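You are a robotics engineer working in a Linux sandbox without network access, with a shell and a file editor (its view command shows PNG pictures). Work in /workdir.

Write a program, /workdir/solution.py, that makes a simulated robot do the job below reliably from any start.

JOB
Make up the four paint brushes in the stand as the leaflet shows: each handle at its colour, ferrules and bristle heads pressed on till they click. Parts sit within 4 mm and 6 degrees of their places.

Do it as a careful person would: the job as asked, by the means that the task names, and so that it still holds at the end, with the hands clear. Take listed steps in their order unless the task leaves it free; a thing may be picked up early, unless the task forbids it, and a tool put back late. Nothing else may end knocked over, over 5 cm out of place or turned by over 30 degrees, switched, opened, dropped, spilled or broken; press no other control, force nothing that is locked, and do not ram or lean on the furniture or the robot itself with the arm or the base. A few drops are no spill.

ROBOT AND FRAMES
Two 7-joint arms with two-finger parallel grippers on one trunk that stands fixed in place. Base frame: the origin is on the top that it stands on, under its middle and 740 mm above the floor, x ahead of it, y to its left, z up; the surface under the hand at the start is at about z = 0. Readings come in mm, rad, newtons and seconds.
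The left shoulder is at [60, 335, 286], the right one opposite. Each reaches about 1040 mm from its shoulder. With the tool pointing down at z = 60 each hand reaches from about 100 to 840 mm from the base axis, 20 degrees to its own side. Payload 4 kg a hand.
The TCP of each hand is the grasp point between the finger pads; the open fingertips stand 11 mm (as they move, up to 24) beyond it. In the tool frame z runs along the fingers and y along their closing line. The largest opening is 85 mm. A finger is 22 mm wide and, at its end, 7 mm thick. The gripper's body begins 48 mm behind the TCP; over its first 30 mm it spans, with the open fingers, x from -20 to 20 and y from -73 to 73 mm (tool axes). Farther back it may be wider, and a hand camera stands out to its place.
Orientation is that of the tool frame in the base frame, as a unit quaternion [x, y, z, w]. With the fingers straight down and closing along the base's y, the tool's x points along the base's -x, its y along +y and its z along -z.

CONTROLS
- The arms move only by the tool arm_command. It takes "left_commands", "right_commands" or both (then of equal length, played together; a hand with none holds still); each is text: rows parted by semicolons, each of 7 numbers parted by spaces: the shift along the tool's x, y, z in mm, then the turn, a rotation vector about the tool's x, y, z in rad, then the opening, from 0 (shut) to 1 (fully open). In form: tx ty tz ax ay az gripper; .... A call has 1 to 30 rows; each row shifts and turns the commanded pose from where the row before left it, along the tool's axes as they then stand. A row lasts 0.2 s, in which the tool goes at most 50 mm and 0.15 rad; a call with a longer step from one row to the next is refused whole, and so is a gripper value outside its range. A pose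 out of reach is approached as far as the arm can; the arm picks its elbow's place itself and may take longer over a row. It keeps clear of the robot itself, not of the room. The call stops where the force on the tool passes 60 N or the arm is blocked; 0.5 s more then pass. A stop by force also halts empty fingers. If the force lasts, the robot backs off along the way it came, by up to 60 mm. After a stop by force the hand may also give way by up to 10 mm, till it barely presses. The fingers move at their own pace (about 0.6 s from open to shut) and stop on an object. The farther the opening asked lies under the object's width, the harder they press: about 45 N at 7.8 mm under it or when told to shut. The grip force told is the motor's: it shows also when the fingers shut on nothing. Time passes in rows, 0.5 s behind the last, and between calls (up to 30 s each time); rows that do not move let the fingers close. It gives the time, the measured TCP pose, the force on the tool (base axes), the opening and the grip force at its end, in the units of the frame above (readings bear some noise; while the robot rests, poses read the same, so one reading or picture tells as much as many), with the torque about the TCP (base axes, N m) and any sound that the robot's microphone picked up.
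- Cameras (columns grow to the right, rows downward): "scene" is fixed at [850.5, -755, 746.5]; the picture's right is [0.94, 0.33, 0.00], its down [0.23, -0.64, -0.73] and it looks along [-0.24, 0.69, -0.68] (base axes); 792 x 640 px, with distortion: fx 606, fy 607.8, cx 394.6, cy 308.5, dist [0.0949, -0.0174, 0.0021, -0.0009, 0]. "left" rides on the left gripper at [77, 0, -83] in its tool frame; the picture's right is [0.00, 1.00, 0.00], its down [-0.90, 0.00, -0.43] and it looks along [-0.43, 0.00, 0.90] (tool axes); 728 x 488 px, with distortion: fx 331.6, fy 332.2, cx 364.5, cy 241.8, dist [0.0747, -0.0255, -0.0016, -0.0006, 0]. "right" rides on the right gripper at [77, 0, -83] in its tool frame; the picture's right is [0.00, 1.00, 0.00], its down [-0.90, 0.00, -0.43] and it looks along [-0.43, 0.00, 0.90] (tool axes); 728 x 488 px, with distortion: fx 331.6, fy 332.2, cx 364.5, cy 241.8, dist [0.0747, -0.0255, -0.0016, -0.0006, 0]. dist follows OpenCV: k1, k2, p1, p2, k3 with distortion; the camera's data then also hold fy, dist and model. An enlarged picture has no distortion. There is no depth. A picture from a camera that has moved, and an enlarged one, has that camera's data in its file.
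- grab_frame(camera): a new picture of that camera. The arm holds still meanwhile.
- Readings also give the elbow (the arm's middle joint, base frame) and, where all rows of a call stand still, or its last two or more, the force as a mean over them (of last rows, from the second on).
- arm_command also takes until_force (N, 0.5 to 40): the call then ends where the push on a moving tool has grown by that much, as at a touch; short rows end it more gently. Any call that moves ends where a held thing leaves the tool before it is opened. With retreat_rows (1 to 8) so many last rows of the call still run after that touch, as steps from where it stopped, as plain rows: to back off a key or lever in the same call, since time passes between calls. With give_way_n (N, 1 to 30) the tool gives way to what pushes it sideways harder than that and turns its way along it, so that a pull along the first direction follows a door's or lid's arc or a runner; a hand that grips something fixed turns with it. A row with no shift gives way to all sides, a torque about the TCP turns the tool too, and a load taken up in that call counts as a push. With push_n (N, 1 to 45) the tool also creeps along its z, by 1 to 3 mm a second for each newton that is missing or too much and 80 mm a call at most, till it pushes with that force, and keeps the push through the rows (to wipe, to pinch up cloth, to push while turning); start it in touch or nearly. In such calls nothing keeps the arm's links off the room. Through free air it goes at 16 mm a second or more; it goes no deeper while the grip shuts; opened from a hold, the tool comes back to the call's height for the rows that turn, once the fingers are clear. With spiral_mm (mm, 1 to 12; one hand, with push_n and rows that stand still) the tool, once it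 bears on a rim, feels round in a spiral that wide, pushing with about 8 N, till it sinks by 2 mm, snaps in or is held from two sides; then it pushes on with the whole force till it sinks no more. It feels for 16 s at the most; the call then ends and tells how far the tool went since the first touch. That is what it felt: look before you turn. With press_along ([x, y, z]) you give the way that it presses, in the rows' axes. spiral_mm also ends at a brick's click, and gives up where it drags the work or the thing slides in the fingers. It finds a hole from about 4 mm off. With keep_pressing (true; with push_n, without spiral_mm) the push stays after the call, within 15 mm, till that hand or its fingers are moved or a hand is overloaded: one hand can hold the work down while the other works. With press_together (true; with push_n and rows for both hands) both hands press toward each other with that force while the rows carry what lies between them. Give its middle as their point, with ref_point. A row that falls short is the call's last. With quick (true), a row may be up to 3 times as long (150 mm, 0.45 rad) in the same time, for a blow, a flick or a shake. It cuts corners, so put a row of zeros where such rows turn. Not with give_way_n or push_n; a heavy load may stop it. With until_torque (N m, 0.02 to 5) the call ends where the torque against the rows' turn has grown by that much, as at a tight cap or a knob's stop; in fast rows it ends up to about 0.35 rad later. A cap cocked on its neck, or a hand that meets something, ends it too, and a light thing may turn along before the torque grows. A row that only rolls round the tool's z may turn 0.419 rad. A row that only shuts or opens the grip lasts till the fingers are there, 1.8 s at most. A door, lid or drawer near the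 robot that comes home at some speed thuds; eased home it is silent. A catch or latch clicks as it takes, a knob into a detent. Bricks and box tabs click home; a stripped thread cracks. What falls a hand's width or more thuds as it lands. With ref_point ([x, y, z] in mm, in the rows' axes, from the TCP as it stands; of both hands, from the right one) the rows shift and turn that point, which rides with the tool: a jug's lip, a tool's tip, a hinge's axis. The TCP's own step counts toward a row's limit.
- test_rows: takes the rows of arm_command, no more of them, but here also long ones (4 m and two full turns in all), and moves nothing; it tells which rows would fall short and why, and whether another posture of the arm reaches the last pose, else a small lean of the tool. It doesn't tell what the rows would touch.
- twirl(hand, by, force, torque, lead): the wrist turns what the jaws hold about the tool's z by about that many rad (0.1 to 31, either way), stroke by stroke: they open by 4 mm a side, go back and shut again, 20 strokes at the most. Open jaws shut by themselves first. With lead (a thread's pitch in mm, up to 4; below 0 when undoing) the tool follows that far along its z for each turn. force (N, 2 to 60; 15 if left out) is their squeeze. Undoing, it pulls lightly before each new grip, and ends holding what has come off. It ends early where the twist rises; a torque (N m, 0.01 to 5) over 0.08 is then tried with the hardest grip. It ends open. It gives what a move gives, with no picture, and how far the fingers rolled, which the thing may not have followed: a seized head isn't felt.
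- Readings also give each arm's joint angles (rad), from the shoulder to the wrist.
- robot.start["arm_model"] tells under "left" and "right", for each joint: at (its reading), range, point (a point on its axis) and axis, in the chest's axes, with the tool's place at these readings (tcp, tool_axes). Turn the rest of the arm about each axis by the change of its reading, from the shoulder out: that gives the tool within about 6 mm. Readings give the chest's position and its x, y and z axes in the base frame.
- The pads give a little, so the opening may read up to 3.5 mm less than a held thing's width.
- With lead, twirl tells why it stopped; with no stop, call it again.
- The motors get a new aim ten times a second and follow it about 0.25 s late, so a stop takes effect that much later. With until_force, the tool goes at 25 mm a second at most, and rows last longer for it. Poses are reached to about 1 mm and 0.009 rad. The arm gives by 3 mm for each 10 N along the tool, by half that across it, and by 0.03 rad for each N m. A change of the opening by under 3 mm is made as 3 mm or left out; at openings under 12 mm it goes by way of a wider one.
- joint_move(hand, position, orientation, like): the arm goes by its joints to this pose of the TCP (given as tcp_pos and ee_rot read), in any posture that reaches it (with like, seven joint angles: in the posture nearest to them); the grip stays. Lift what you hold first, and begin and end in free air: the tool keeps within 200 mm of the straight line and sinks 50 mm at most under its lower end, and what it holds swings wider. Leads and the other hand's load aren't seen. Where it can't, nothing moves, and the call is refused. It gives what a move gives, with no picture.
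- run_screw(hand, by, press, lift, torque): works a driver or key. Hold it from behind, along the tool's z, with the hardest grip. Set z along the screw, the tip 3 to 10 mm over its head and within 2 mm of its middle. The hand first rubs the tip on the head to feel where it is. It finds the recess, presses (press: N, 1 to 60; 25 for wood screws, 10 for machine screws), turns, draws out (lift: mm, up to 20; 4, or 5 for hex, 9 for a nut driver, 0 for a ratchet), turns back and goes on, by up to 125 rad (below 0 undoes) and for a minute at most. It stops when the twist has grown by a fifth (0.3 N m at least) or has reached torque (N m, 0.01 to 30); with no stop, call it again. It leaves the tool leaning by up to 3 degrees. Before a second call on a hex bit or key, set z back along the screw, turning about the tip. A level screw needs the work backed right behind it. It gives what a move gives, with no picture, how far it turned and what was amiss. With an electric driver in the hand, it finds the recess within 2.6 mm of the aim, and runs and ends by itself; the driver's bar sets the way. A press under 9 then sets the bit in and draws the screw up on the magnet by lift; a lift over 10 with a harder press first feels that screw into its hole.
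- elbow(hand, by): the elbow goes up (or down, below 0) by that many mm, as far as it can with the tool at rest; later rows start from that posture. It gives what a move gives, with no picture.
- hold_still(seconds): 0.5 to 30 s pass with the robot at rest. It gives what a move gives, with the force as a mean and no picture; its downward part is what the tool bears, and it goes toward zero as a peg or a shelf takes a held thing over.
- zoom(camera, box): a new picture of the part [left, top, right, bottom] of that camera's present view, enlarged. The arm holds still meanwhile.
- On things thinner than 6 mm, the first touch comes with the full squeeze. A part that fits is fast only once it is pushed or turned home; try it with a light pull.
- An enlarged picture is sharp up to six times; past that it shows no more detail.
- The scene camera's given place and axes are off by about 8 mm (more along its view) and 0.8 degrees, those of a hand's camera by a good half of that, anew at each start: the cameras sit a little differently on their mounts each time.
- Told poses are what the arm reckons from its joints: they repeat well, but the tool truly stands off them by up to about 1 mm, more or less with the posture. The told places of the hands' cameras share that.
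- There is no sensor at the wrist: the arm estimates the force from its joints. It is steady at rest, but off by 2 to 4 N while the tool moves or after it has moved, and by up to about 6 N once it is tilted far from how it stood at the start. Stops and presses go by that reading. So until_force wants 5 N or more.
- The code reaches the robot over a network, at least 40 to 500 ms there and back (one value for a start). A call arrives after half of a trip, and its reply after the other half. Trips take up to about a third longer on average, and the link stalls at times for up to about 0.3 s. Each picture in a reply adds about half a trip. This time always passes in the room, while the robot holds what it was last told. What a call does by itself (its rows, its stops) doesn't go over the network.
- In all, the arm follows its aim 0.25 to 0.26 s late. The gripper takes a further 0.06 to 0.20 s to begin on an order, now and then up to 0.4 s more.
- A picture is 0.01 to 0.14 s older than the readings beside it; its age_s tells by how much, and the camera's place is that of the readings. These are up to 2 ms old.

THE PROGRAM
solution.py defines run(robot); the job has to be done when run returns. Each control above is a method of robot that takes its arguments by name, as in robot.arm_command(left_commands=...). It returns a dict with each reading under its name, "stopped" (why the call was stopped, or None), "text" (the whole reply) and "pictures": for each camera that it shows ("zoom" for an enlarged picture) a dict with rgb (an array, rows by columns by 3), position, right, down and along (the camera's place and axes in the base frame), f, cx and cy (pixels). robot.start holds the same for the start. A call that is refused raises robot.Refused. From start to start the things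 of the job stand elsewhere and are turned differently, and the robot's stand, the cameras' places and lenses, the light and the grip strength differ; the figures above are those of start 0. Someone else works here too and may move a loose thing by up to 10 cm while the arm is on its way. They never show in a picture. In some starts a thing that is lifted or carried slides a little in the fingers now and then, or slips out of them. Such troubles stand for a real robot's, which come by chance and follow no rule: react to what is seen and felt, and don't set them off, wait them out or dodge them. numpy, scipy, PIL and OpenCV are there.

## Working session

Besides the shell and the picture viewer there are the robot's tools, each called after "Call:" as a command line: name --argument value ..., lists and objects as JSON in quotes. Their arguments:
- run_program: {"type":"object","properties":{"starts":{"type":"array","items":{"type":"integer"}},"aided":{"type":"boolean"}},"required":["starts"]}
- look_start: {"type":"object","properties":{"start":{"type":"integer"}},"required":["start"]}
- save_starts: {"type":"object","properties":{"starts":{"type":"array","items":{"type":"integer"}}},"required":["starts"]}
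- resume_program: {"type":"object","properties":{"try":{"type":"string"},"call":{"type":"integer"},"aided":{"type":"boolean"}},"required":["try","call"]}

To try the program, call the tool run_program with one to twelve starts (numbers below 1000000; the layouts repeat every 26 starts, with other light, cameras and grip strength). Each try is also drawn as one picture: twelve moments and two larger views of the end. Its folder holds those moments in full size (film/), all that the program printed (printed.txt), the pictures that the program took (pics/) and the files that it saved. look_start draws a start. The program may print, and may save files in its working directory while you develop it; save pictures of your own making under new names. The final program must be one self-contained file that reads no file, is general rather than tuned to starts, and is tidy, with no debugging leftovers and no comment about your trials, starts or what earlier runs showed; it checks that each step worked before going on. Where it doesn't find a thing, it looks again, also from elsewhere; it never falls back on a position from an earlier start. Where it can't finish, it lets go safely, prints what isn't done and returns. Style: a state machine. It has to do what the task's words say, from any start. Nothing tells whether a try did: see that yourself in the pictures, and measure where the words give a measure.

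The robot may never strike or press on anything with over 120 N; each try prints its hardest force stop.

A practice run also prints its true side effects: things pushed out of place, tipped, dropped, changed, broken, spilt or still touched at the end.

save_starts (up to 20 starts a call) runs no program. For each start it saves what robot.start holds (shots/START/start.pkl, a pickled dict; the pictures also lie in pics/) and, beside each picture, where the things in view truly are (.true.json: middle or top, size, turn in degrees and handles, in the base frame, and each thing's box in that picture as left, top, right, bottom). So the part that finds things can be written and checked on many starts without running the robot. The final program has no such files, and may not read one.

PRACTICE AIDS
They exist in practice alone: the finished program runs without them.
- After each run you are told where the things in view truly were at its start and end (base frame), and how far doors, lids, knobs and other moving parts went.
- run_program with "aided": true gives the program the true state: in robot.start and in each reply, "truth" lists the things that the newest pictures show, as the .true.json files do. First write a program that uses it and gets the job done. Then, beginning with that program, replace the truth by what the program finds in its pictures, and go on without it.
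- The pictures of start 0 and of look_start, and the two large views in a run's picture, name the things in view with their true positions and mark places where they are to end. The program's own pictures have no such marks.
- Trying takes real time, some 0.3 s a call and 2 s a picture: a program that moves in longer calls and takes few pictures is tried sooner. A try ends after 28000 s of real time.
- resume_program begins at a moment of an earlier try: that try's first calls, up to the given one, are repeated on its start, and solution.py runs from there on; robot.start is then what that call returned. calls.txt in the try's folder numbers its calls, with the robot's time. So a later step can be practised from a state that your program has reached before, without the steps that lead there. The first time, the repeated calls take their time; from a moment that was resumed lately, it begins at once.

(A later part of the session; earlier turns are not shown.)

View /tmp/m.png

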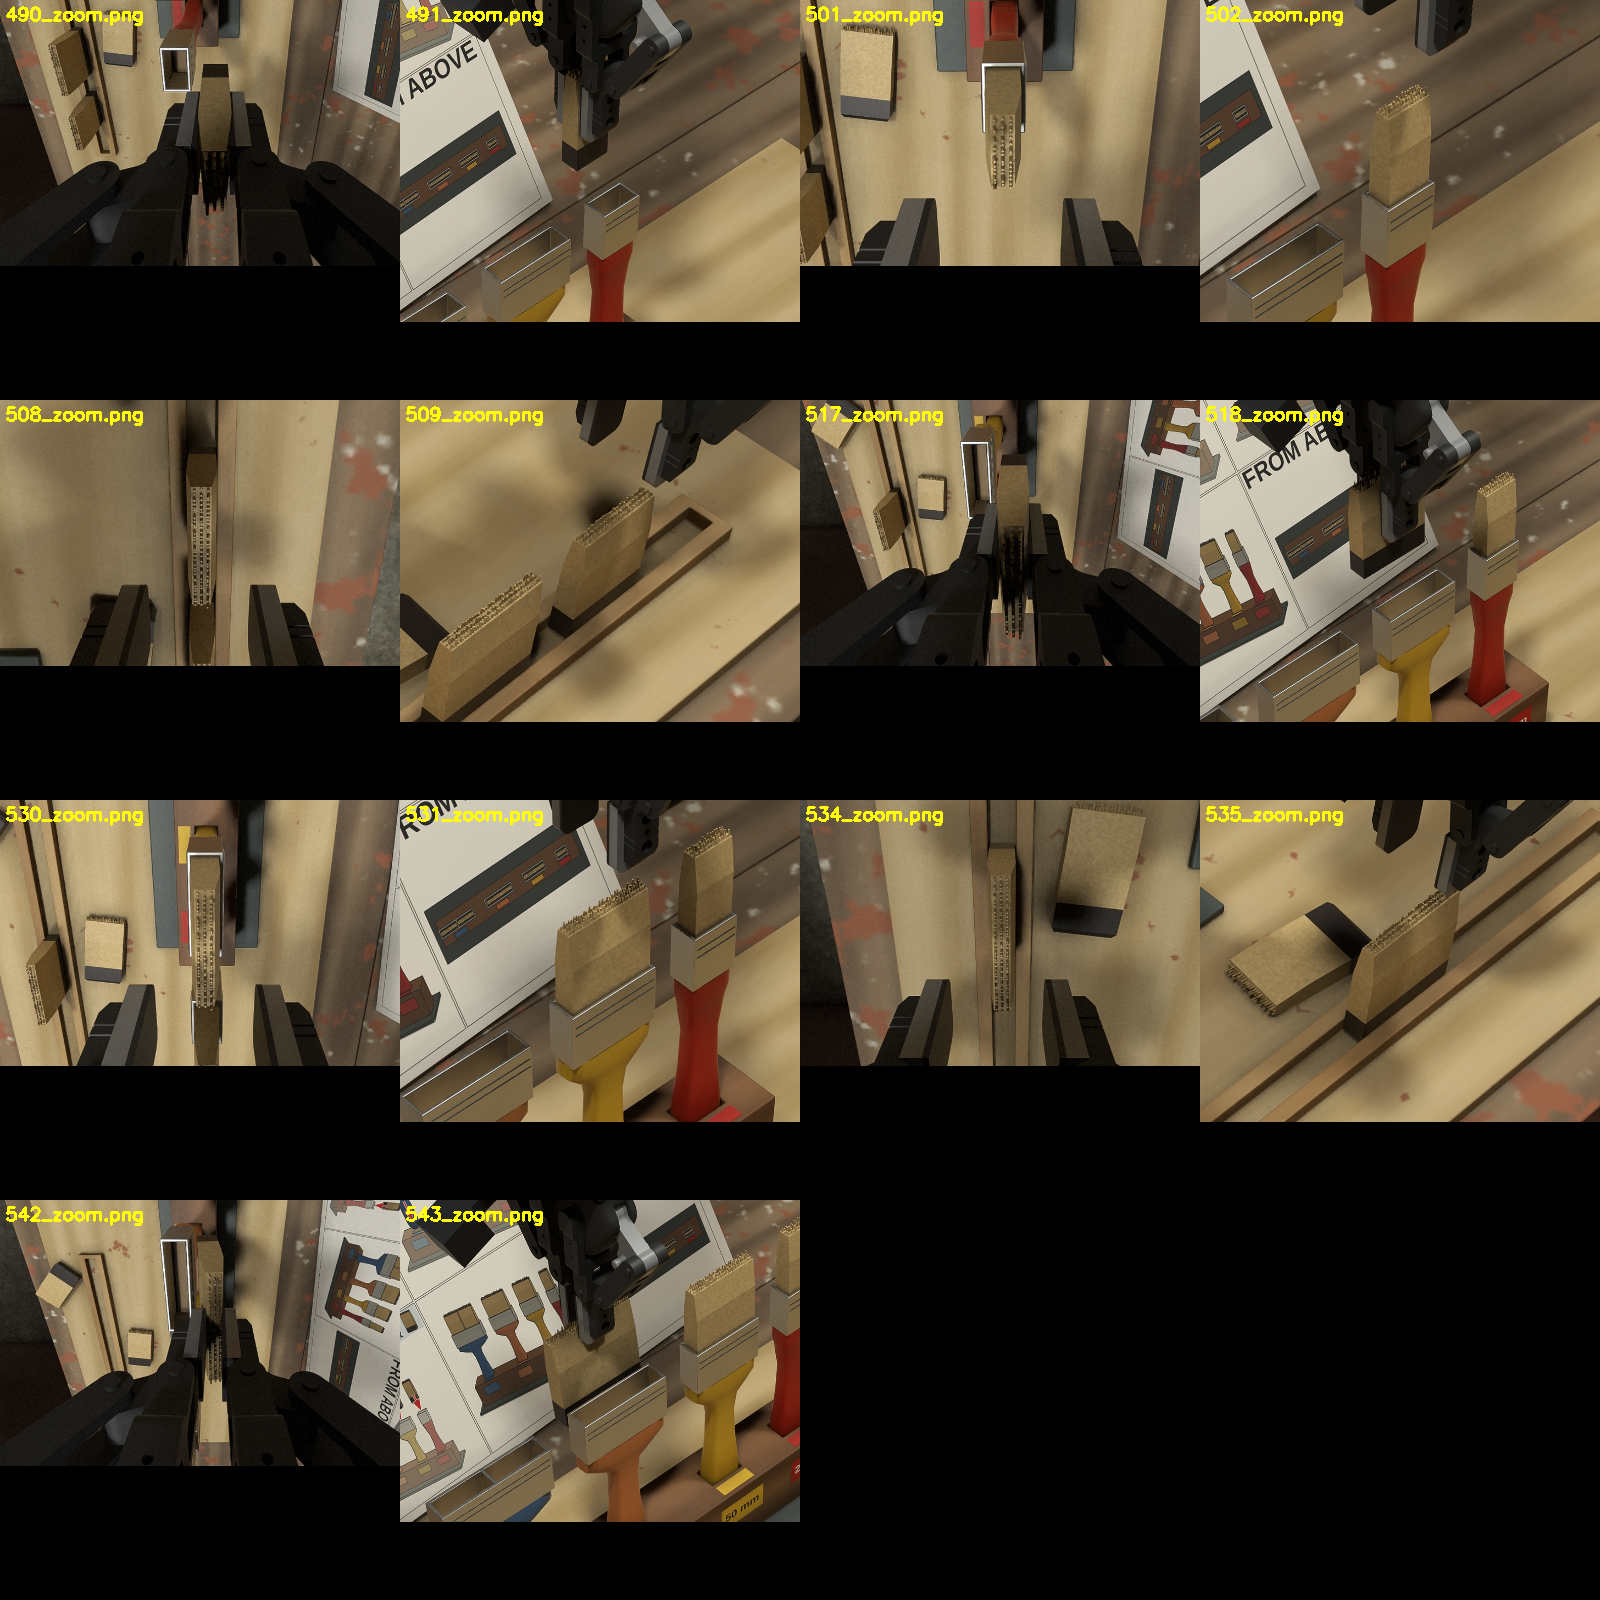

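```bash
cd /workdir && cat src/g_machine.py
```

```text
# ---------------------------------------------------------------- the state machine

class State(Enum):
    FIND_STAND = auto()
    UNFOLD = auto()
    CALIBRATE = auto()
    SURVEY = auto()
    CHOOSE = auto()
    SKIP = auto()
    APPROACH = auto()
    PICK = auto()
    CARRY = auto()
    HAND_OVER = auto()
    SET_DOWN = auto()
    ALIGN = auto()
    INSERT = auto()
    PRESS = auto()
    LET_GO = auto()
    VERIFY = auto()
    REGRIP = auto()
    FINAL_CHECK = auto()
    RECOVER = auto()
    GIVE_UP = auto()
    DONE = auto()


MOST_TROUBLES, MOST_SURVEYS, MOST_REGRIPS, MOST_STEPS = 25, 5, 2, 400
LOOKOUTS = ((400, 430, 400), (450, 220, 430), (560, 260, 400))
CALIBRATION_VIEWS = ((0, 260, 0), (-80, 330, 0), (0, 220, 25), (80, 330, 0), (140, 280, 0), (-140, 280, 0))
# For each round of a search: (front, along) of the spot on the board, the camera's range and its yaw.
SURVEY_VIEWS = (((70, 215, 470, 0),),
                ((110, 110, 330, 0), (90, 350, 330, 0)),
                ((120, 120, 380, 70), (20, 420, 380, -40)),
                ((-30, 130, 420, -70), (170, 330, 300, 40)))


class Job:
    """Each state is the method of that name, which returns the next state."""

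    def __init__(self, robot):
        self.robot = robot
        self.bench = Bench(robot)
        self.planner = Planner(self.bench)
        self.part = self.arm = self.grasp = None
        self.steps = self.troubles = self.surveys = self.misses = 0
        self.given_up = False

    def run(self):
        state = State.FIND_STAND
        while state is not State.DONE:
            self.steps += 1
            if self.steps > MOST_STEPS or self.troubles > MOST_TROUBLES:
                state = State.GIVE_UP
            dev_state(self, state)  #DEV
            try:
                state = getattr(self, state.name.lower())()
            except (Trouble, self.robot.Refused) as trouble:
                print(f"{state.name}: {trouble}")
                self.troubles += 1
                if isinstance(trouble, Bump):
                    self.troubles += MOST_TROUBLES // 3
                    self.planner.berth = WIDE_BERTH
                state = State.RECOVER

    # Getting about

    def travel(self, arm, goal):
        if (distance(arm.tool, goal) < (12, 6)).all():
            return arm.settle(goal)
        tools, joints = self.planner.route(arm, goal), arm.chain.posture(goal)[1]
        arm.parked = False
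        for stretch in np.array_split(tools, 1 + int(abs(joints[6] - arm.joints[6]) / 1.5)):
            arm.move(*stretch, pace=32.0 if arm.load else 45.0)
            arm.raise_elbow()
        if (distance(arm.tool, goal) > (8, 3)).any() and not arm.take_posture(goal, joints):
            raise Trouble(f"the {arm.name} arm fell short")

    def park(self, arm, keep_clear=Boxes.of()):
        if not arm.parked or arm.boxes().gap(keep_clear, ELBOW_ROOM) < ELBOW_ROOM:
            goal = self.planner.parking(arm, keep_clear)
            if goal is None:
                raise NoWay(f"no room for the {arm.name} arm")
            self.travel(arm, goal)
            arm.parked = True

    def park_both(self):
        for arm in sorted(self.bench.arms, key=lambda arm: arm.side * arm.tool[1, 3]):
            self.park(arm)

    def reach(self, arm, goal):
        """Travel, with the other arm out of the way."""
        self.park(self.bench.other(arm), swept(arm, goal))
        self.travel(arm, goal)

    def visit(self, arm, *view):
        """Bring a hand's camera to a viewpoint, if it can get there."""
        tool = self.planner.viewpoint(arm, *view)
        if tool is None:
            return False
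        arm.set_jaws(FULL_OPENING)
        try:
            self.reach(arm, tool)
        except NoWay:
            return False
        arm.settle(tool, 1.5)
        return True

    # Finding things

    def find_stand(self):
        bench = self.bench
        for lookout in (None, *LOOKOUTS):
            for arm in bench.arms if lookout else ():
                self.travel(arm, frame(-Z, Y, np.multiply(lookout, (1, arm.side, 1))))
            for camera in bench.cameras:
                if found := sight_stand(bench.look(camera)):
                    bench.board = bench.stand = levelled(found.pose)
                    return State.UNFOLD
        raise Trouble("the stand does not show")

    def unfold(self):
        """Bring the arms into the elbow-up posture that the plans count on."""
        for arm in self.bench.arms:
            arm.raise_elbow()
            aloft = shift(z=max(0, 420 - arm.tool[2, 3])) @ arm.tool
            if abs(arm.joints[0]) > np.pi / 2 and (posture := arm.chain.posture(aloft)):
                arm.move(aloft)
                arm.take_posture(aloft, posture[1])
        return State.CALIBRATE

    def calibrate(self):
        """See the stand from several sides, to learn its place and how the cameras truly sit."""
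        bench, sightings = self.bench, []
        for arm in bench.arms:
            for yaw, range_, tilt in CALIBRATION_VIEWS:
                there = self.visit(arm, STAND_TOP * Z, range_, yaw, (tilt, tilt + 10, tilt - 10))
                if there and (sighting := bench.sighting(arm.camera, 20)):
                    sightings.append(sighting)
            if sum(camera is arm.camera for camera, _, _ in sightings) < 2:
                raise Trouble(f"the stand does not show from the {arm.name} hand")
        bench.calibrate_hands(sightings)
        self.park_both()
        bench.calibrate_scene()
        return State.SURVEY

    def survey(self):
        """Look over the board for the missing parts, from other places each time."""
        bench, views = self.bench, []
        spots = SURVEY_VIEWS[self.surveys % len(SURVEY_VIEWS)]
        if self.surveys:
            self.park_both()
            bench.locate_leaflet()
        self.surveys += 1
        for arm, (front, along, range_, yaw) in itertools.product(bench.arms, spots):
            target = np.array([front, along * arm.side, BOARD_TOP])
            if self.visit(arm, target, range_, yaw * arm.side, (0, 8, 16, 24, 32, -8, -16)):
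                views.append(bench.look(arm.camera, bench.patch(*target[:2], 0.39 * range_, 0.54 * range_), 0.7))
        self.park_both()
        views += [bench.look(bench.scene, bench.patch(65, along, 185, 170), 0.7) for along in (280, 0, -280)]
        bench.refresh([view for view in views if view])
        return State.CHOOSE

    def choose(self):
        """Take the easiest part of the leaflet's present step, or move aside one that is in its way."""
        bench = self.bench
        loose, due = bench.loose_parts(), bench.due_parts()
        if not due:
            return State.FINAL_CHECK
        found = [part for part in loose if part.pose is not None]
        if self.surveys < 2 and any(part.pose is None and not part.skipped for part in loose):
            return State.SURVEY
        due = [part for part in due if part in found]
        near = [part for part in found if any(part is not mate and part.boxes().gap(mate.boxes()) < 30 for mate in due)]
        for parts, direct in ((due, True), (due, False), (near, False)):
            grasps = [grasp for part in parts if (grasp := self.planner.grasp(part, direct))]
            if grasps:
                on_stand = [grasp for grasp in grasps if grasp.part.middle[2] > STAND_TOP]
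                self.grasp = min(on_stand or grasps, key=lambda grasp: grasp.cost + len(grasp.part.failures))
                self.part, self.arm = self.grasp.part, self.grasp.arm
                return State.APPROACH
        return State.SURVEY if self.surveys < MOST_SURVEYS else State.SKIP

    def skip(self):
        """Leave out the parts that cannot be found or reached, and what goes onto them."""
        due = self.bench.due_parts()
        for part in self.bench.parts:
            part.skipped |= part in due or bool(part.carrier and part.carrier.skipped)
        self.surveys = 0
        return State.CHOOSE

    # Picking up

    def approach(self):
        """Go to the part and look again, since it may have been moved."""
        bench, part, arm = self.bench, self.part, self.arm
        expected = part.pose
        self.reach(arm, self.grasp.tool(self.grasp.standoff + 25))
        arm.set_jaws(self.grasp.opening)
        if not bench.track(part, bench.views(part.boxes().grown(14), arm)):
            bench.look_round(arm)
        elif (distance(expected, part.pose) < (12, 12)).all():
            if grasp := self.planner.grasp(part, self.grasp.direct, like=self.grasp):
                self.grasp = grasp
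                return State.PICK
            part.failures += (self.grasp,)
        return State.CHOOSE

    def pick(self):
        part, arm, grasp = self.part, self.arm, self.grasp
        arm.set_jaws(grasp.opening)
        arm.way_out = grasp.tool(grasp.standoff + 25)
        arm.settle(grasp.tool(grasp.standoff - 4))
        left = arm.feel(grasp.tool(), 8)
        if left > 4:
            raise Trouble(f"the {arm.name} hand met something {left:.0f} mm short of the {part.name}")
        if left > 1:
            arm.settle(arm.tool @ shift(z=-1.5))
        arm.take(part, grasp.hold.width)
        arm.way_out = self.planner.lifted(arm)
        arm.back_out()
        self.misses = 0
        return State.CARRY

    def carry(self):
        """Decide where the held part goes next."""
        part, arm = self.part, self.arm
        if part not in self.bench.due_parts() or self.misses > 5:
            return State.HAND_OVER if dangles(part, hold_of(arm)) and self.misses < 9 else State.SET_DOWN
        return State.ALIGN if self.planner.seating(arm, part, inv(arm.grip)) else State.HAND_OVER

    def hand_over(self):
        """Pass the part to the other hand: from a hold by its sides to one from its top end, or back."""
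        bench, part, giver = self.bench, self.part, self.arm
        taker = bench.other(giver)
        meeting = self.planner.meeting(giver, part, hold_of(giver))
        if not meeting:
            return State.SET_DOWN
        _, place, hold = meeting
        taker.set_jaws(hold.width + 14)
        try:
            self.reach(giver, giver.carrying(place))
            self.travel(taker, place @ hold.tool @ shift(z=-standoff(part, hold) - 15))
        except NoWay:
            return State.SET_DOWN
        bench.measure_grip(giver, bench.hand_views(part.boxes().grown(14), taker))
        holds = [(cost + distance(hold.tool, option.tool)[1] / 10, option)
                 for cost, option in self.planner.takeovers(taker, part, hold_of(giver))
                 if (distance(place @ hold.tool, part.pose @ option.tool) < (15, 14)).all()]
        best = cheapest(holds, lambda option: self.planner.effort(taker, part.pose @ option.tool))
        if not best:
            self.misses += 1
            return State.CARRY
        hold = best[1]
        goal = part.pose @ hold.tool
        taker.way_out = goal @ shift(z=-standoff(part, hold) - 15)
        taker.settle(goal @ shift(z=4 - standoff(part, hold)))
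        if (left := taker.feel(goal, 7)) > 3:
            raise Trouble(f"the {taker.name} hand met something {left:.0f} mm short of the {part.name}")
        taker.take(part, hold.width)
        taker.way_out, giver.way_out = None, giver.tool @ shift(z=-standoff(part, hold_of(giver)) - 25)
        self.arm, self.misses = taker, 0
        giver.release(giver.opening + 12)
        giver.back_out()
        return State.CARRY

    def set_down(self):
        """Lay the held part on a free spot of the board."""
        part, arm = self.part, self.arm
        place = self.planner.set_down_pose(arm, part, hold_of(arm))
        if place is None:
            raise Trouble(f"no room to lay the {part.name} down")
        self.reach(arm, arm.carrying(shift(z=50) @ place))
        arm.way_out = arm.tool
        arm.feel(arm.carrying(shift(z=-4) @ place), 6)
        arm.way_out = arm.tool @ shift(z=-standoff(part, hold_of(arm)) - 25)
        arm.release(arm.opening + 12)
        arm.back_out()
        part.failures += (self.grasp,)
        self.bench.look_round(arm)
        return State.CHOOSE

    # Seating

    def align(self):
        """Hold the part over its place, and measure both it and what it goes onto."""
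        bench, part, arm = self.bench, self.part, self.arm
        _, roll = self.planner.seating(arm, part, inv(arm.grip))
        arm.grip = arm.grip @ roll
        hover = self.planner.hover(part)
        self.reach(arm, arm.carrying(shift(z=20) @ hover))
        arm.settle(arm.carrying(hover))
        views = bench.views(bench.joint_region(part), arm, 2 + (self.misses > 0))
        bench.measure_grip(arm, views)
        bench.measure_carrier(part, views)
        if (distance(part.pose, self.planner.hover(part)) > (6, 4)).any():
            self.misses += 0.5
            return State.CARRY
        return State.INSERT

    def insert(self):
        """Lower the part until it touches; if that is early, look whether it is on the rim or past it."""
        bench, part, arm = self.bench, self.part, self.arm
        seat, depth = bench.seat_of(part), part.kind.depth
        arm.clicked = False
        arm.way_out = arm.carrying(seat @ shift(z=depth + 14))
        arm.move(arm.way_out)
        arm.settle(arm.carrying(seat @ shift(z=depth + 6)), 0.5)
        arm.feel(arm.carrying(seat @ shift(z=-8)), 8, pace=4.0)
        dev_log("insert", bench.seat_gap(part), arm.force)  #DEV
        if bench.seat_gap(part) > part.kind.entered and self.misses >= 2:
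            arm.push(10, spiral_mm=4)
            dev_log("spiral", bench.seat_gap(part), arm.force)  #DEV
        if bench.seat_gap(part) > part.kind.entered and not arm.clicked:
            views = bench.views(bench.joint_region(part), arm, 3)
            shown = bench.measure_grip(arm, views)
            bench.measure_carrier(part, views)
            if not shown or bench.seat_gap(part) > depth - 3.5:
                raise Trouble(f"the {part.name} came down on the rim")
        return State.PRESS

    def press(self):
        """A ferrule or a head has to click; a handle only has to reach the bottom of its socket."""
        part, arm = self.part, self.arm
        if part.carrier:
            arm.press_home()
        elif self.bench.seat_gap(part) > part.kind.entered:
            for force in (15, 25, 6):
                arm.push(force)
            if self.bench.seat_gap(part) > part.kind.entered:
                raise Trouble(f"the {part.name} stuck in its socket")
        return State.LET_GO

    def let_go(self):
        """Stand the brush straight and open the hand."""
        part, arm = self.part, self.arm
        place = self.bench.place_of(part)
        arm.move(arm.carrying(shift(z=(part.pose - place)[2, 3]) @ place))
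        dev_log("let go", arm.force, arm.tool[:3, 3])  #DEV
        arm.way_out = arm.tool @ shift(z=-standoff(part, hold_of(arm)) - 25)
        part.seated, part.home = True, arm.clicked or not part.carrier
        arm.release(arm.opening + 16)
        arm.back_out()
        return State.VERIFY

    def verify(self):
        bench, part = self.bench, self.part
        if not bench.measure_seated(part, bench.views(part.boxes().grown(14), self.arm)):
            self.park_both()
            if not bench.measure_seated(part, bench.views(part.boxes().grown(14), count=3)):
                bench.forget(part)
                raise Trouble(f"the {part.name} is not at its place")
        self.surveys = 0
        return State.CHOOSE if part.home or part.regrips >= MOST_REGRIPS else State.REGRIP

    def regrip(self):
        """Take hold of a part on its brush again, to press it home or to stand the brush straight."""
        part = self.part
        part.regrips += 1
        grasp = self.planner.grasp(part, False)
        if not grasp:
            raise Trouble(f"no room to take hold of the {part.name} again")
        self.arm = arm = grasp.arm
        arm.set_jaws(grasp.opening)
        self.reach(arm, grasp.tool(grasp.standoff + 25))
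        arm.way_out = arm.tool
        arm.settle(grasp.tool(grasp.standoff - 4))
        arm.feel(grasp.tool(), 8)
        arm.take(part, grasp.hold.width)
        arm.clicked = part.home
        return State.PRESS

    def final_check(self):
        """With the hands clear, see that each brush stands whole and straight."""
        bench = self.bench
        self.park_both()
        for self.part in bench.parts:
            part = self.part
            if part.kind is HEAD and part.seated:
                views = bench.views((part.boxes() + part.carrier.boxes()).grown(12), count=3)
                if not bench.measure_seated(part, views):
                    bench.forget(part)
                    return State.SURVEY
                if (distance(part.pose, bench.place_of(part)) > (2.4, 4)).any() and part.regrips < MOST_REGRIPS:
                    return State.REGRIP
        self.report()
        return State.DONE

    def report(self):
        undone = [part.name for part in self.bench.parts if not part.home]
        print("Not home: " + ", ".join(undone) if undone else "All four brushes are made up.")

    # When things go wrong

    def recover(self):
        """Get the hands back into free air, and go on from what they still hold."""
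        bench = self.bench
        self.misses += 1
        readings = self.robot.hold_still(seconds=0.5)
        for arm in sorted(bench.arms, key=lambda arm: arm.load is not None):
            arm.read(readings)
            if arm is self.arm and arm.opening < 4:
                arm.load = None
                bench.forget(self.part)
            if not arm.load and arm.asked == 0:
                arm.set_jaws(arm.opening + 12)
            arm.back_out()
        if not bench.calibrated:
            return State.FIND_STAND
        if self.arm and self.arm.load:
            return State.CARRY
        if self.grasp:
            self.grasp.part.failures += (self.grasp,)
            bench.look_round(self.arm)
            if self.part.pose is None and self.part in bench.due_parts():
                self.park_both()
                bench.look_in_place(self.part)
                if self.part.seated:
                    return State.REGRIP
        return State.CHOOSE

    def give_up(self):
        """Leave the rest undone, lay down what is held and clear the hands; if that fails too, stop."""
        if self.given_up or not self.bench.calibrated:
            self.report()
            return State.DONE
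        self.given_up, self.steps, self.troubles = True, 0, 0
        for part in self.bench.parts:
            part.skipped, part.regrips = True, MOST_REGRIPS
        return State.RECOVER


def run(robot):
    Job(robot).run()
```

```bash
cd /workdir && cat src/f_planner.py
```

```text
# ---------------------------------------------------------------- planning

CLEARANCE, WIDE_BERTH, ELBOW_ROOM = 25.0, 55.0, 65.0
TABLE_FRONT, LEAFLET_FOOT = 255.0, -170.0


@dataclass
class Hold:
    """A way to hold a part: the tool's pose in the part's frame, and the width between the pads."""
    cost: float
    tool: np.ndarray
    width: float

    @property
    def spot(self):
        """The point of the part that lies between the pads."""
        return moved(self.tool, (tip_reach(self.width) - 7) * Z)


@dataclass
class Grasp:
    """A hold for one arm, with the opening to come in with and the way back to where the tips are clear."""
    cost: float
    arm: Arm
    part: Part
    hold: Hold
    opening: float
    standoff: float
    direct: bool

    def tool(self, back=0.0):
        return self.part.pose @ self.hold.tool @ shift(z=-back)


def cheapest(options, extra_cost):
    """The (total cost, option) that is least; options are (cost, ...) tuples. None if none will do."""
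    best = None
    for option in sorted(options, key=lambda option: option[0]):
        if best and option[0] >= best[0] - 0.35:
            break
        total = option[0] + extra_cost(*option[1:])
        if total < (best[0] if best else np.inf):
            best = (total, *option[1:])
    return best


def holds_at(cost, point, down, closing, width, tilts, beyond=lambda tilt: 8):
    """Holds that tilt about the closing line through a point, the tips `beyond(tilt)` past it."""
    return [Hold(cost + (tilt / 25) ** 2, shift(*point) @ turn(closing, tilt) @ frame(down, side * closing)
                 @ shift(z=beyond(np.radians(tilt)) - tip_reach(width)), width)
            for tilt in tilts for side in (1, -1)]


def top_holds(part):
    """Holds by the faces from the top end: the ones for seating a part."""
    return [hold for k, height in enumerate(part.kind.top_holds)
            for hold in holds_at(k, (height + 9) * Z, -Z, Y, part.kind.thickness, range(-32, 33, 8), lambda tilt: 9)]


def flat_holds(part, up):
    """Holds by the sides or the ends, from the face that is up: the ones for a part that lies flat."""
    kind = part.kind
    places = [(0.4 * k, z * Z, X, part.width) for k, z in enumerate(kind.side_holds)]
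    if kind is HANDLE:
        places.append((3, NECK_HEIGHT * Z, X, NECK_WIDTH))
    else:
        places += [(abs(x) / 30, x * X + part.shape.height / 2 * Z, Z, kind.length)
                   for x in np.array([0, -1, 1]) * (part.width / 2 - 11)]
    return [hold for cost, point, closing, width in places for gap in (2.0, 4.5)
            for hold in holds_at(cost + 0.3 * (gap - 2), point, -up, closing, width, range(-54, 55, 9),
                                 lambda tilt: (kind.thickness / 2 - gap - 11 * abs(np.sin(tilt))) / np.cos(tilt))]


def resting_holds(part):
    """The holds in which a part can be lifted from where it rests."""
    kind, height = part.kind, part.shape.height
    up = max((X, Y, Z, -X, -Y, -Z), key=lambda axis: part.pose[2, :3] @ axis)
    if part.seated or kind is HANDLE and up[2] > 0:
        return top_holds(part)
    if up[2] > 0:
        return top_holds(part) + holds_at(2, (height - 15) * Z, -Z, X, part.width, range(-54, 55, 18))
    if up[2] < 0:
        return (holds_at(0, 10 * Z, Z, X, part.width, (-35, -20, 20, 35))
                + holds_at(1, 1 * Z, Z, Y, kind.thickness, (-35, -20, 20, 35)))
    if up[0]:
        brink = up * (part.width / 2 - 10)
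        if kind is HANDLE:
            return [hold for z in kind.side_holds
                    for hold in holds_at(0, 3 * up + z * Z, -up, Y, 15.5, range(-45, 46, 15))]
        by_faces = holds_at(0, brink + 6 * Z, -up, Y, kind.thickness, range(-45, 46, 15))
        return by_faces + holds_at(1, brink + height / 2 * Z, -up, Z, kind.length, range(-45, 46, 15))
    return flat_holds(part, up)


def awkward_holds(part):
    """The resting holds set off the middle or leaning aside, for a part that lies close against something."""
    changes = [shift(x=6), shift(x=-6)] + [turn(X, lean) @ shift(z=-abs(lean) / 6) for lean in (-16, -8, 8, 16)]
    return [Hold(hold.cost, hold.tool @ pads @ change @ inv(pads), hold.width) for hold in resting_holds(part)
            for pads in [shift(z=tip_reach(hold.width))] for change in changes]


def hold_of(arm):
    return Hold(0.0, inv(arm.grip), arm.opening)


def is_top_hold(tool):
    return tool[2, 2] < -0.7 and abs(tool[1, 1]) > 0.9


def dangles(part, hold):
    """Whether this is a handle held from its top end, which cannot be laid flat on the board."""
    return part.kind is HANDLE and is_top_hold(hold.tool)


def standoff(part, hold):
    """How far back along the tool the fingertips are clear of the part."""
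    return tip_reach(hold.width) + 14 - part.shape.body.at(inv(hold.tool)).corners()[:, 2].min()


def fall_risk(points):
    """How bad it would be to lose a part at these points of the board's frame: it may bounce out of reach."""
    front, _, height = np.transpose(points)
    return height / 100 + 30 * np.exp(-(2 * np.subtract.outer((TABLE_FRONT, LEAFLET_FOOT), front) / height) ** 2).sum(0)


def swing(arm, goal, vias=(), count=None):
    """The (tool, elbow) along a way in joint space."""
    chain, weights = arm.chain, (1.5, 1.5, 1, 1.3, 1, 1, 0.5)
    if not (posture := chain.posture(goal)):
        raise NoWay(f"a pose is out of the {arm.name} arm's reach")
    stops = [chain.unflipped(arm.joints), *vias, posture[1]]
    errors = inv(chain.forward(stops[0])[0]) @ arm.tool, inv(chain.forward(stops[-1])[0]) @ goal
    count = count or int(norm(np.diff(stops, axis=0) * weights, axis=1).sum() / 0.08) + 3
    for share, joints in zip(np.linspace(0, 1, count), evenly(stops, count, weights)):
        tool, elbow = chain.forward(joints)
        yield tool @ between(*errors, share), elbow


def swept(arm, goal):
    """The room that an arm takes on its straight way to a pose."""
    return Boxes.union(hand_boxes(FULL_OPENING).at(tool) + arm.chain.links(tool, elbow)
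                       for tool, elbow in itertools.islice(swing(arm, goal, count=6), 1, None))


def joint_ways(arm, goal, outset=()):
    """Ways in joint space, from the straight one to ever wider detours; they begin with the outset's postures."""
    chain, random = arm.chain, np.random.default_rng(0)
    start, end = (chain.unflipped(arm.joints), *outset)[-1], chain.posture(goal)[1]
    lift = -np.eye(7)[1] * chain.signs[1]
    low, high = chain.limits[:, 0] + 0.15, chain.limits[:, 1] - 0.1
    low[[3, 5]] = 0.35
    detours = [()]
    for scatter in np.linspace(0, 0.45, 240):
        shares = np.sort(random.choice((0, 0, 0.3, 0.5, 0.7, 1, 1), 2))[:, None]
        vias = start + shares * (end - start) + random.uniform(0, 0.55, (2, 1)) * lift
        vias += scatter * random.normal(size=(2, 7)) * (1, 0.3, 0, 1, 0, 0.7, 0.7)
        detours.append(np.clip(vias, low, high))
    detours.sort(key=lambda vias: norm(np.diff([start, *vias, end], axis=0)[:, :6], axis=1).sum())
    return (swing(arm, goal, (*outset, *vias)) for vias in detours)


def escapes(arm, goal):
    """Ways that first draw straight back out of a tight spot."""
    back = -arm.tool[:3, 2]
    for length, way in itertools.product((120, 260), (back, Z, unit(back + Z), unit(back * (1, 1, 0.2)))):
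        postures = [arm.chain.posture(shift(*way * gone) @ arm.tool) for gone in range(20, length + 1, 20)]
        if all(postures):
            yield from joint_ways(arm, goal, [joints for _, joints in postures])


def low_ways(arm, goal, board):
    """Ways for a load that run low along the board, the safest first; the elbow is None where the arm can't follow."""
    turns = [tool[:3, :3] for tool, _ in swing(arm, goal, count=50)]
    start, end = moved(inv(board), (arm.tool[:3, 3], goal[:3, 3]))
    lines = [evenly([start, (first, start[1], height), (front, end[1], height),
                     (last, end[1], max(height, end[2])), end], len(turns))
             for front in (end[0], 60, 85, 120) for height in (start[2], 75, 100, 130, 170, 240, 320)
             for first in {start[0], front} for last in {end[0], front}]
    lines.sort(key=lambda line: norm(np.diff(line, axis=0), axis=1) @ (0.5 + fall_risk(line[1:])))

    def follow(line):
        joints = arm.joints
        for tool in map(pose, turns, moved(board, line)):
            posture = arm.chain.posture(tool)
            if not posture or np.abs(posture[1] - joints)[4:].max() > 1.5:
                yield tool, None
                return
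            joints = posture[1]
            yield tool, arm.chain.forward(joints)[1]

    return map(follow, lines)


class Planner:
    """Chooses grasps, meeting places and ways that the arms can reach and that touch nothing.

    berth is the room that a hand with a load keeps round it.
    """

    def __init__(self, bench):
        self.bench = bench
        self.berth = 18.0

    @staticmethod
    def links(arm, tool):
        posture = arm.chain.posture(tool)
        return arm.chain.links(tool, arm.chain.forward(posture[1])[1] if posture else arm.elbow)

    def effort(self, arm, *tools):
        """The cost of going through these nearby poses in one posture; infinite if out of reach."""
        postures = []
        for tool in tools:
            postures.append(arm.chain.posture(tool))
            if postures[-1] is None or abs(postures[-1][1][6] - postures[0][1][6]) > 1.5:
                return np.inf
        gap = self.links(arm, tools[0]).gap(self.bench.fixtures(), ELBOW_ROOM)
        return max(cost for cost, _ in postures) + (ELBOW_ROOM - gap) / 25 if gap > 15 else np.inf

    def free_effort(self, arm, tool, obstacles):
        """The cost of a pose in free air."""
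        effort = self.effort(arm, tool)
        return effort if effort < np.inf and hand_boxes(FULL_OPENING).at(tool).gap(obstacles) > CLEARANCE else np.inf

    def hover(self, part):
        """Where a held part is measured before it is seated: above its place, and aside so as not to hide it."""
        return self.bench.place_of(part) @ shift(0, 24 if part.carrier else 0, part.kind.depth + 14)

    def seating(self, arm, part, tool):
        """(cost, roll) of the better of the two ways round to seat a part held in a top hold, or None."""
        place, obstacles = self.bench.place_of(part), self.bench.obstacles(part)

        def effort(roll):
            if hand_boxes(part.kind.thickness).at(place @ roll @ tool).gap(obstacles) < 0.8:
                return np.inf
            return self.effort(arm, place @ shift(z=-15) @ roll @ tool, self.hover(part) @ shift(z=20) @ roll @ tool)

        return cheapest([(0, np.eye(4)), (0, HALF_ROLL)], effort) if is_top_hold(tool) else None

    def takeovers(self, taker, part, hold):
        """(cost, hold) for each way to take a part over: to seat it or, if it dangles, to lay it down."""
        giver = hand_boxes(hold.width).at(hold.tool) + finger_boxes(round(min(hold.width + 12, 85))).at(hold.tool)
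        back, options = dangles(part, hold), []
        for new in flat_holds(part, Y) + flat_holds(part, -Y) if back else top_holds(part):
            gap = hand_boxes(new.width + 14).at(new.tool).gap(giver)
            if gap > 1.2 and HAND_BODY.at(new.tool).gap(giver) > 4:
                onward = [0] if back else self.seating(taker, part, new.tool)
                if onward:
                    options.append((new.cost + onward[0] + max(0, 3 - gap), new))
        return options

    def opening_for(self, part, hold, obstacles):
        """(cost, opening) with which the fingers get round the part best, or None."""
        tool = part.pose @ hold.tool
        supports = self.bench.supports()

        def crowding(opening):
            swept = hand_boxes(hold.width).at(tool) + Boxes.union(
                hand_boxes(opening).at(tool @ shift(z=-back)) for back in (0, 20, 45))
            if swept.gap(supports) < 0.9 or (gap := swept.at(shift(z=5)).gap(obstacles)) < 0.9:
                return np.inf
            return 0.5 * max(0, 5 - gap)

        return cheapest([(cost, min(hold.width + play, FULL_OPENING)) for cost, play in ((0, 16), (0.5, 9), (1.2, 5))],
                        crowding)

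    def grasp(self, part, direct, obstacles=None, like=None):
        """The best grasp of a resting part; if direct, one from which it can be seated without a set-down."""
        obstacles = obstacles or self.bench.obstacles(part)

        def effort(arm, hold):
            tool = part.pose @ hold.tool
            cost = self.effort(arm, tool, tool @ shift(z=-standoff(part, hold) - 25), shift(z=35) @ tool)
            if cost == np.inf or not (opening := self.opening_for(part, hold, obstacles)):
                return np.inf
            if direct and is_top_hold(hold.tool):
                cost += (self.seating(arm, part, hold.tool) or [np.inf])[0]
            elif direct:
                cost += min((cost for cost, _ in self.takeovers(self.bench.other(arm), part, hold)), default=np.inf)
            return cost + opening[0]

        def wariness(arm, hold):
            return sum(0.5 * (failure.arm is arm) + 0.7 * (norm(failure.hold.spot - hold.spot) < 10)
                       + (distance(failure.hold.tool, hold.tool) < (10, 15)).all() for failure in part.failures)

        for holds in (resting_holds,) if direct else (resting_holds, awkward_holds):
            options = [(hold.cost + wariness(arm, hold), arm, hold) for hold in holds(part) for arm in self.bench.arms
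                       if not like or arm is like.arm and (distance(like.hold.tool, hold.tool) < (18, 12)).all()]
            if best := cheapest(options, effort):
                cost, arm, hold = best
                opening = self.opening_for(part, hold, obstacles)[1]
                return Grasp(cost, arm, part, hold, opening, standoff(part, hold), direct)
        return None

    def lifted(self, arm):
        """The tool's pose with its load lifted: straight up, or on a slant from under something."""
        hand, others = arm.loaded_hand(), self.bench.part_boxes(arm.load)
        tools = [shift(*self.bench.board[:3, :3] @ (front, 0, 35)) @ arm.tool for front in (0, 15, -15, 35, -35)]
        return max(tools, key=lambda tool: hand.at(tool).gap(others, 2))

    def meeting(self, giver, part, hold):
        """(cost, the part's pose, the taker's hold) for a hand-over, low above the board if it can be; or None."""
        bench, taker = self.bench, self.bench.other(giver)
        obstacles = bench.obstacles(part)
        wish = moved(inv(bench.board), (part.middle + bench.place_of(part)[:3, 3]) / 2)[1]
        spots = [(fall_risk(spot) / 1.5 + abs(spot[1] - wish) / 400, moved(bench.board, spot))
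                 for spot in itertools.product((30, 90, 130), range(-240, 241, 80), (65, 105, 150, 220, 320))]
        turns = [(abs(yaw) / 90 + abs(pitch) / 60 + lean / 60, turn(Z, yaw) @ turn(Y, -lean) @ turn(X, pitch))
                 for yaw in range(-66, 67, 22) for pitch in (0, -20, 20) for lean in (0, 20, 40)]
        options = []
        takeovers = sorted(self.takeovers(taker, part, hold), key=lambda option: option[0])
        for cost, new in takeovers[:4 if dangles(part, hold) else 2]:
            ways = hold.tool[:3, 2], new.tool[:3, 2]
            between_hands = frame(ways[0] + ways[1], ways[0] - ways[1], part.shape.height / 2 * Z)
            facing = frame(-Z, taker.side * Y) @ inv(between_hands)
            options += [(cost + spot_cost + turn_cost, spot, turned, facing, new)
                        for spot_cost, spot in spots for turn_cost, turned in turns]

        def effort(spot, turned, facing, new):
            place, cost, links = shift(*spot) @ turned @ facing, 0.0, []
            for arm, held in ((taker, new), (giver, hold)):
                tools = place @ held.tool, place @ held.tool @ shift(z=-standoff(part, held) - 25)
                cost += self.effort(arm, *tools)
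                hand = hand_boxes(held.width + 14)
                if cost == np.inf or any(hand.at(tool).gap(obstacles) < self.berth for tool in tools):
                    return np.inf
                links.append(self.links(arm, tools[0]))
            clear = min(part.shape.body.at(place).gap(obstacles), links[0].gap(links[1]) - 30)
            return cost if clear > self.berth else np.inf

        best = cheapest(options, effort)
        return best and (best[0], shift(*best[1]) @ best[2] @ best[3], best[4])

    def set_down_pose(self, arm, part, hold):
        """A free place on the board for a held part, if possible one from which it can be seated; or None."""
        bench, tool = self.bench, hold.tool
        obstacles = bench.obstacles(part)
        others = bench.part_boxes(part) + RACK.at(bench.board) + STAND.body.at(bench.stand)
        rests = [rest.pose @ roll for rest in part.shape.rests for roll in (np.eye(4), HALF_ROLL)]
        if dangles(part, hold):
            rests = [shift(z=3) @ STANDING @ turn(X, 50)]
        elif part.kind is FERRULE:
            rests.append(STANDING @ shift(z=part.shape.height) @ turn(X, 180))
        hand = hand_boxes(min(arm.opening + 12, FULL_OPENING)).at(tool)

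        def effort(place):
            if part.shape.body.at(place).gap(others) < 12 or hand.at(shift(z=6) @ place).gap(obstacles) < 4:
                return np.inf
            cost = self.effort(arm, place @ tool, shift(z=50) @ place @ tool, place @ tool @ shift(z=-70))
            if cost < np.inf:
                grasp = self.grasp(replace(part, pose=place), True, obstacles)
                cost += grasp.cost / 3 if grasp else 6
            return cost

        for rest in sorted(rests, key=lambda rest: (rest @ tool)[2, 2] - 0.45 * abs(rest[2, 1])):
            centred = shift(*-moved(rest, part.shape.height / 2 * Z)[:2]) @ rest
            places = [bench.board @ shift(front, along) @ turn(Z, yaw) @ centred
                      for front in (92, 130, 20) for along in range(-300, 301, 50) for yaw in range(0, 360, 45)]
            if best := cheapest([(norm(place[:2, 3] - (560, 0)) / 100 + distance(place, part.pose)[1] / 200, place)
                                 for place in places], effort):
                return best[1]
        return None

    def viewpoint(self, arm, target, range_, yaw, tilts):
        """A tool pose from which the hand's camera has the target in the free middle of its picture, or None."""
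        aim = self.bench.board @ shift(*target) @ turn(Z, yaw) @ frame(-Z, -X)
        inward = unit(cross(Z, arm.chain.shoulder - aim[:3, 3])) @ aim[:3, :3]
        tool = shift(z=-range_) @ turn(X, -13) @ inv(arm.camera.mount)
        options = [(abs(tilt - tilts[0]) / 15, aim @ turn(inward, tilt) @ tool) for tilt in tilts]
        obstacles = self.bench.obstacles()
        best = cheapest(options, lambda tool: self.free_effort(arm, tool, obstacles))
        return best[1] if best and best[0] < 3.5 else None

    def parking(self, arm, keep_clear):
        """A pose aside from which the hand's camera sees the stand and which leaves the scene camera's view free."""
        bench = self.bench
        target = moved(bench.stand, 150 * Z)
        watched = Boxes.of((-10, 10, -170, 170, 70, 250), (-80, 220, -400, 380, 10, 40)).at(bench.board).corners(5)
        obstacles = bench.obstacles(arm.load) + Boxes.of((-80, 200, -250, 250, 0, 700)).at(bench.board)
        other, options = bench.other(arm).boxes(), []
        for eye in itertools.product(range(150, 691, 90), np.arange(300, 781, 80) * arm.side, (440,)):
            outward = unit((eye - target) * (1, 1, 0))
            down = unit(-Z - 0.35 * outward)
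            for roll in (0, -40, 40):
                tool = frame(down, cross(down, outward), eye) @ turn(Z, roll) @ shift(*-arm.camera.mount[:3, 3])
                options.append((norm(eye - target) / 300 + abs(roll) / 80, tool))

        def effort(tool):
            cost = self.free_effort(arm, tool, obstacles)
            boxes = hand_boxes(FULL_OPENING).at(tool) + self.links(arm, tool)
            if cost == np.inf or boxes.gap(keep_clear + other) < CLEARANCE:
                return np.inf
            crowding = (ELBOW_ROOM + 15 - boxes.gap(keep_clear, ELBOW_ROOM + 15)) / 15
            return cost + crowding + 12 * boxes.hide(watched, bench.scene.pose[:3, 3]).mean()

        best = cheapest(options, effort)

    def route(self, arm, goal):
        """Tool poses along a way that keeps clear of everything."""
        bench, chain = self.bench, arm.chain
        other = bench.other(arm).boxes()
        obstacles, fixtures = bench.obstacles(arm.load) + other, bench.fixtures() + other
        hand = arm.loaded_hand()

        def clearance(tool, elbow):
            gap = min(hand.at(tool).gap(obstacles), chain.links(tool, elbow).gap(fixtures))
            if arm.load:
                gap = min(gap, TABLE_FRONT - CLEARANCE - moved(inv(bench.board), tool[:3, 3])[0])
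            return gap

        ends = list(swing(arm, goal, count=2))
        places, gaps = np.array([tool[:3, 3] for tool, _ in ends]), np.array([clearance(*end) for end in ends])
        gaps = np.minimum(gaps - 3, 0.7 * gaps)

        def if_clear(way, wanted, widening):
            """The way's tool poses, if its clearance widens from that of its ends to the one wanted."""
            tools = []
            for tool, elbow in itertools.islice(way, 1, None):
                needed = min(wanted, *gaps + widening * norm(places - tool[:3, 3], axis=1))
                if elbow is None or clearance(tool, elbow) < needed:
                    return None
                tools.append(tool)
            return tools

        def usual_ways():
            if arm.load:
                yield from low_ways(arm, goal, bench.board)
            yield from joint_ways(arm, goal)

        berth = self.berth - 1 if arm.load else max(self.berth, CLEARANCE)
        rounds = (berth, 0.2, usual_ways()), (10, 0.2, usual_ways()), (10, 0.04, escapes(arm, goal))
        for wanted, widening, ways in rounds:
            for way in ways:
                if tools := if_clear(way, wanted, widening):
                    return tools
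        raise NoWay(f"no clear way for the {arm.name} arm")
```

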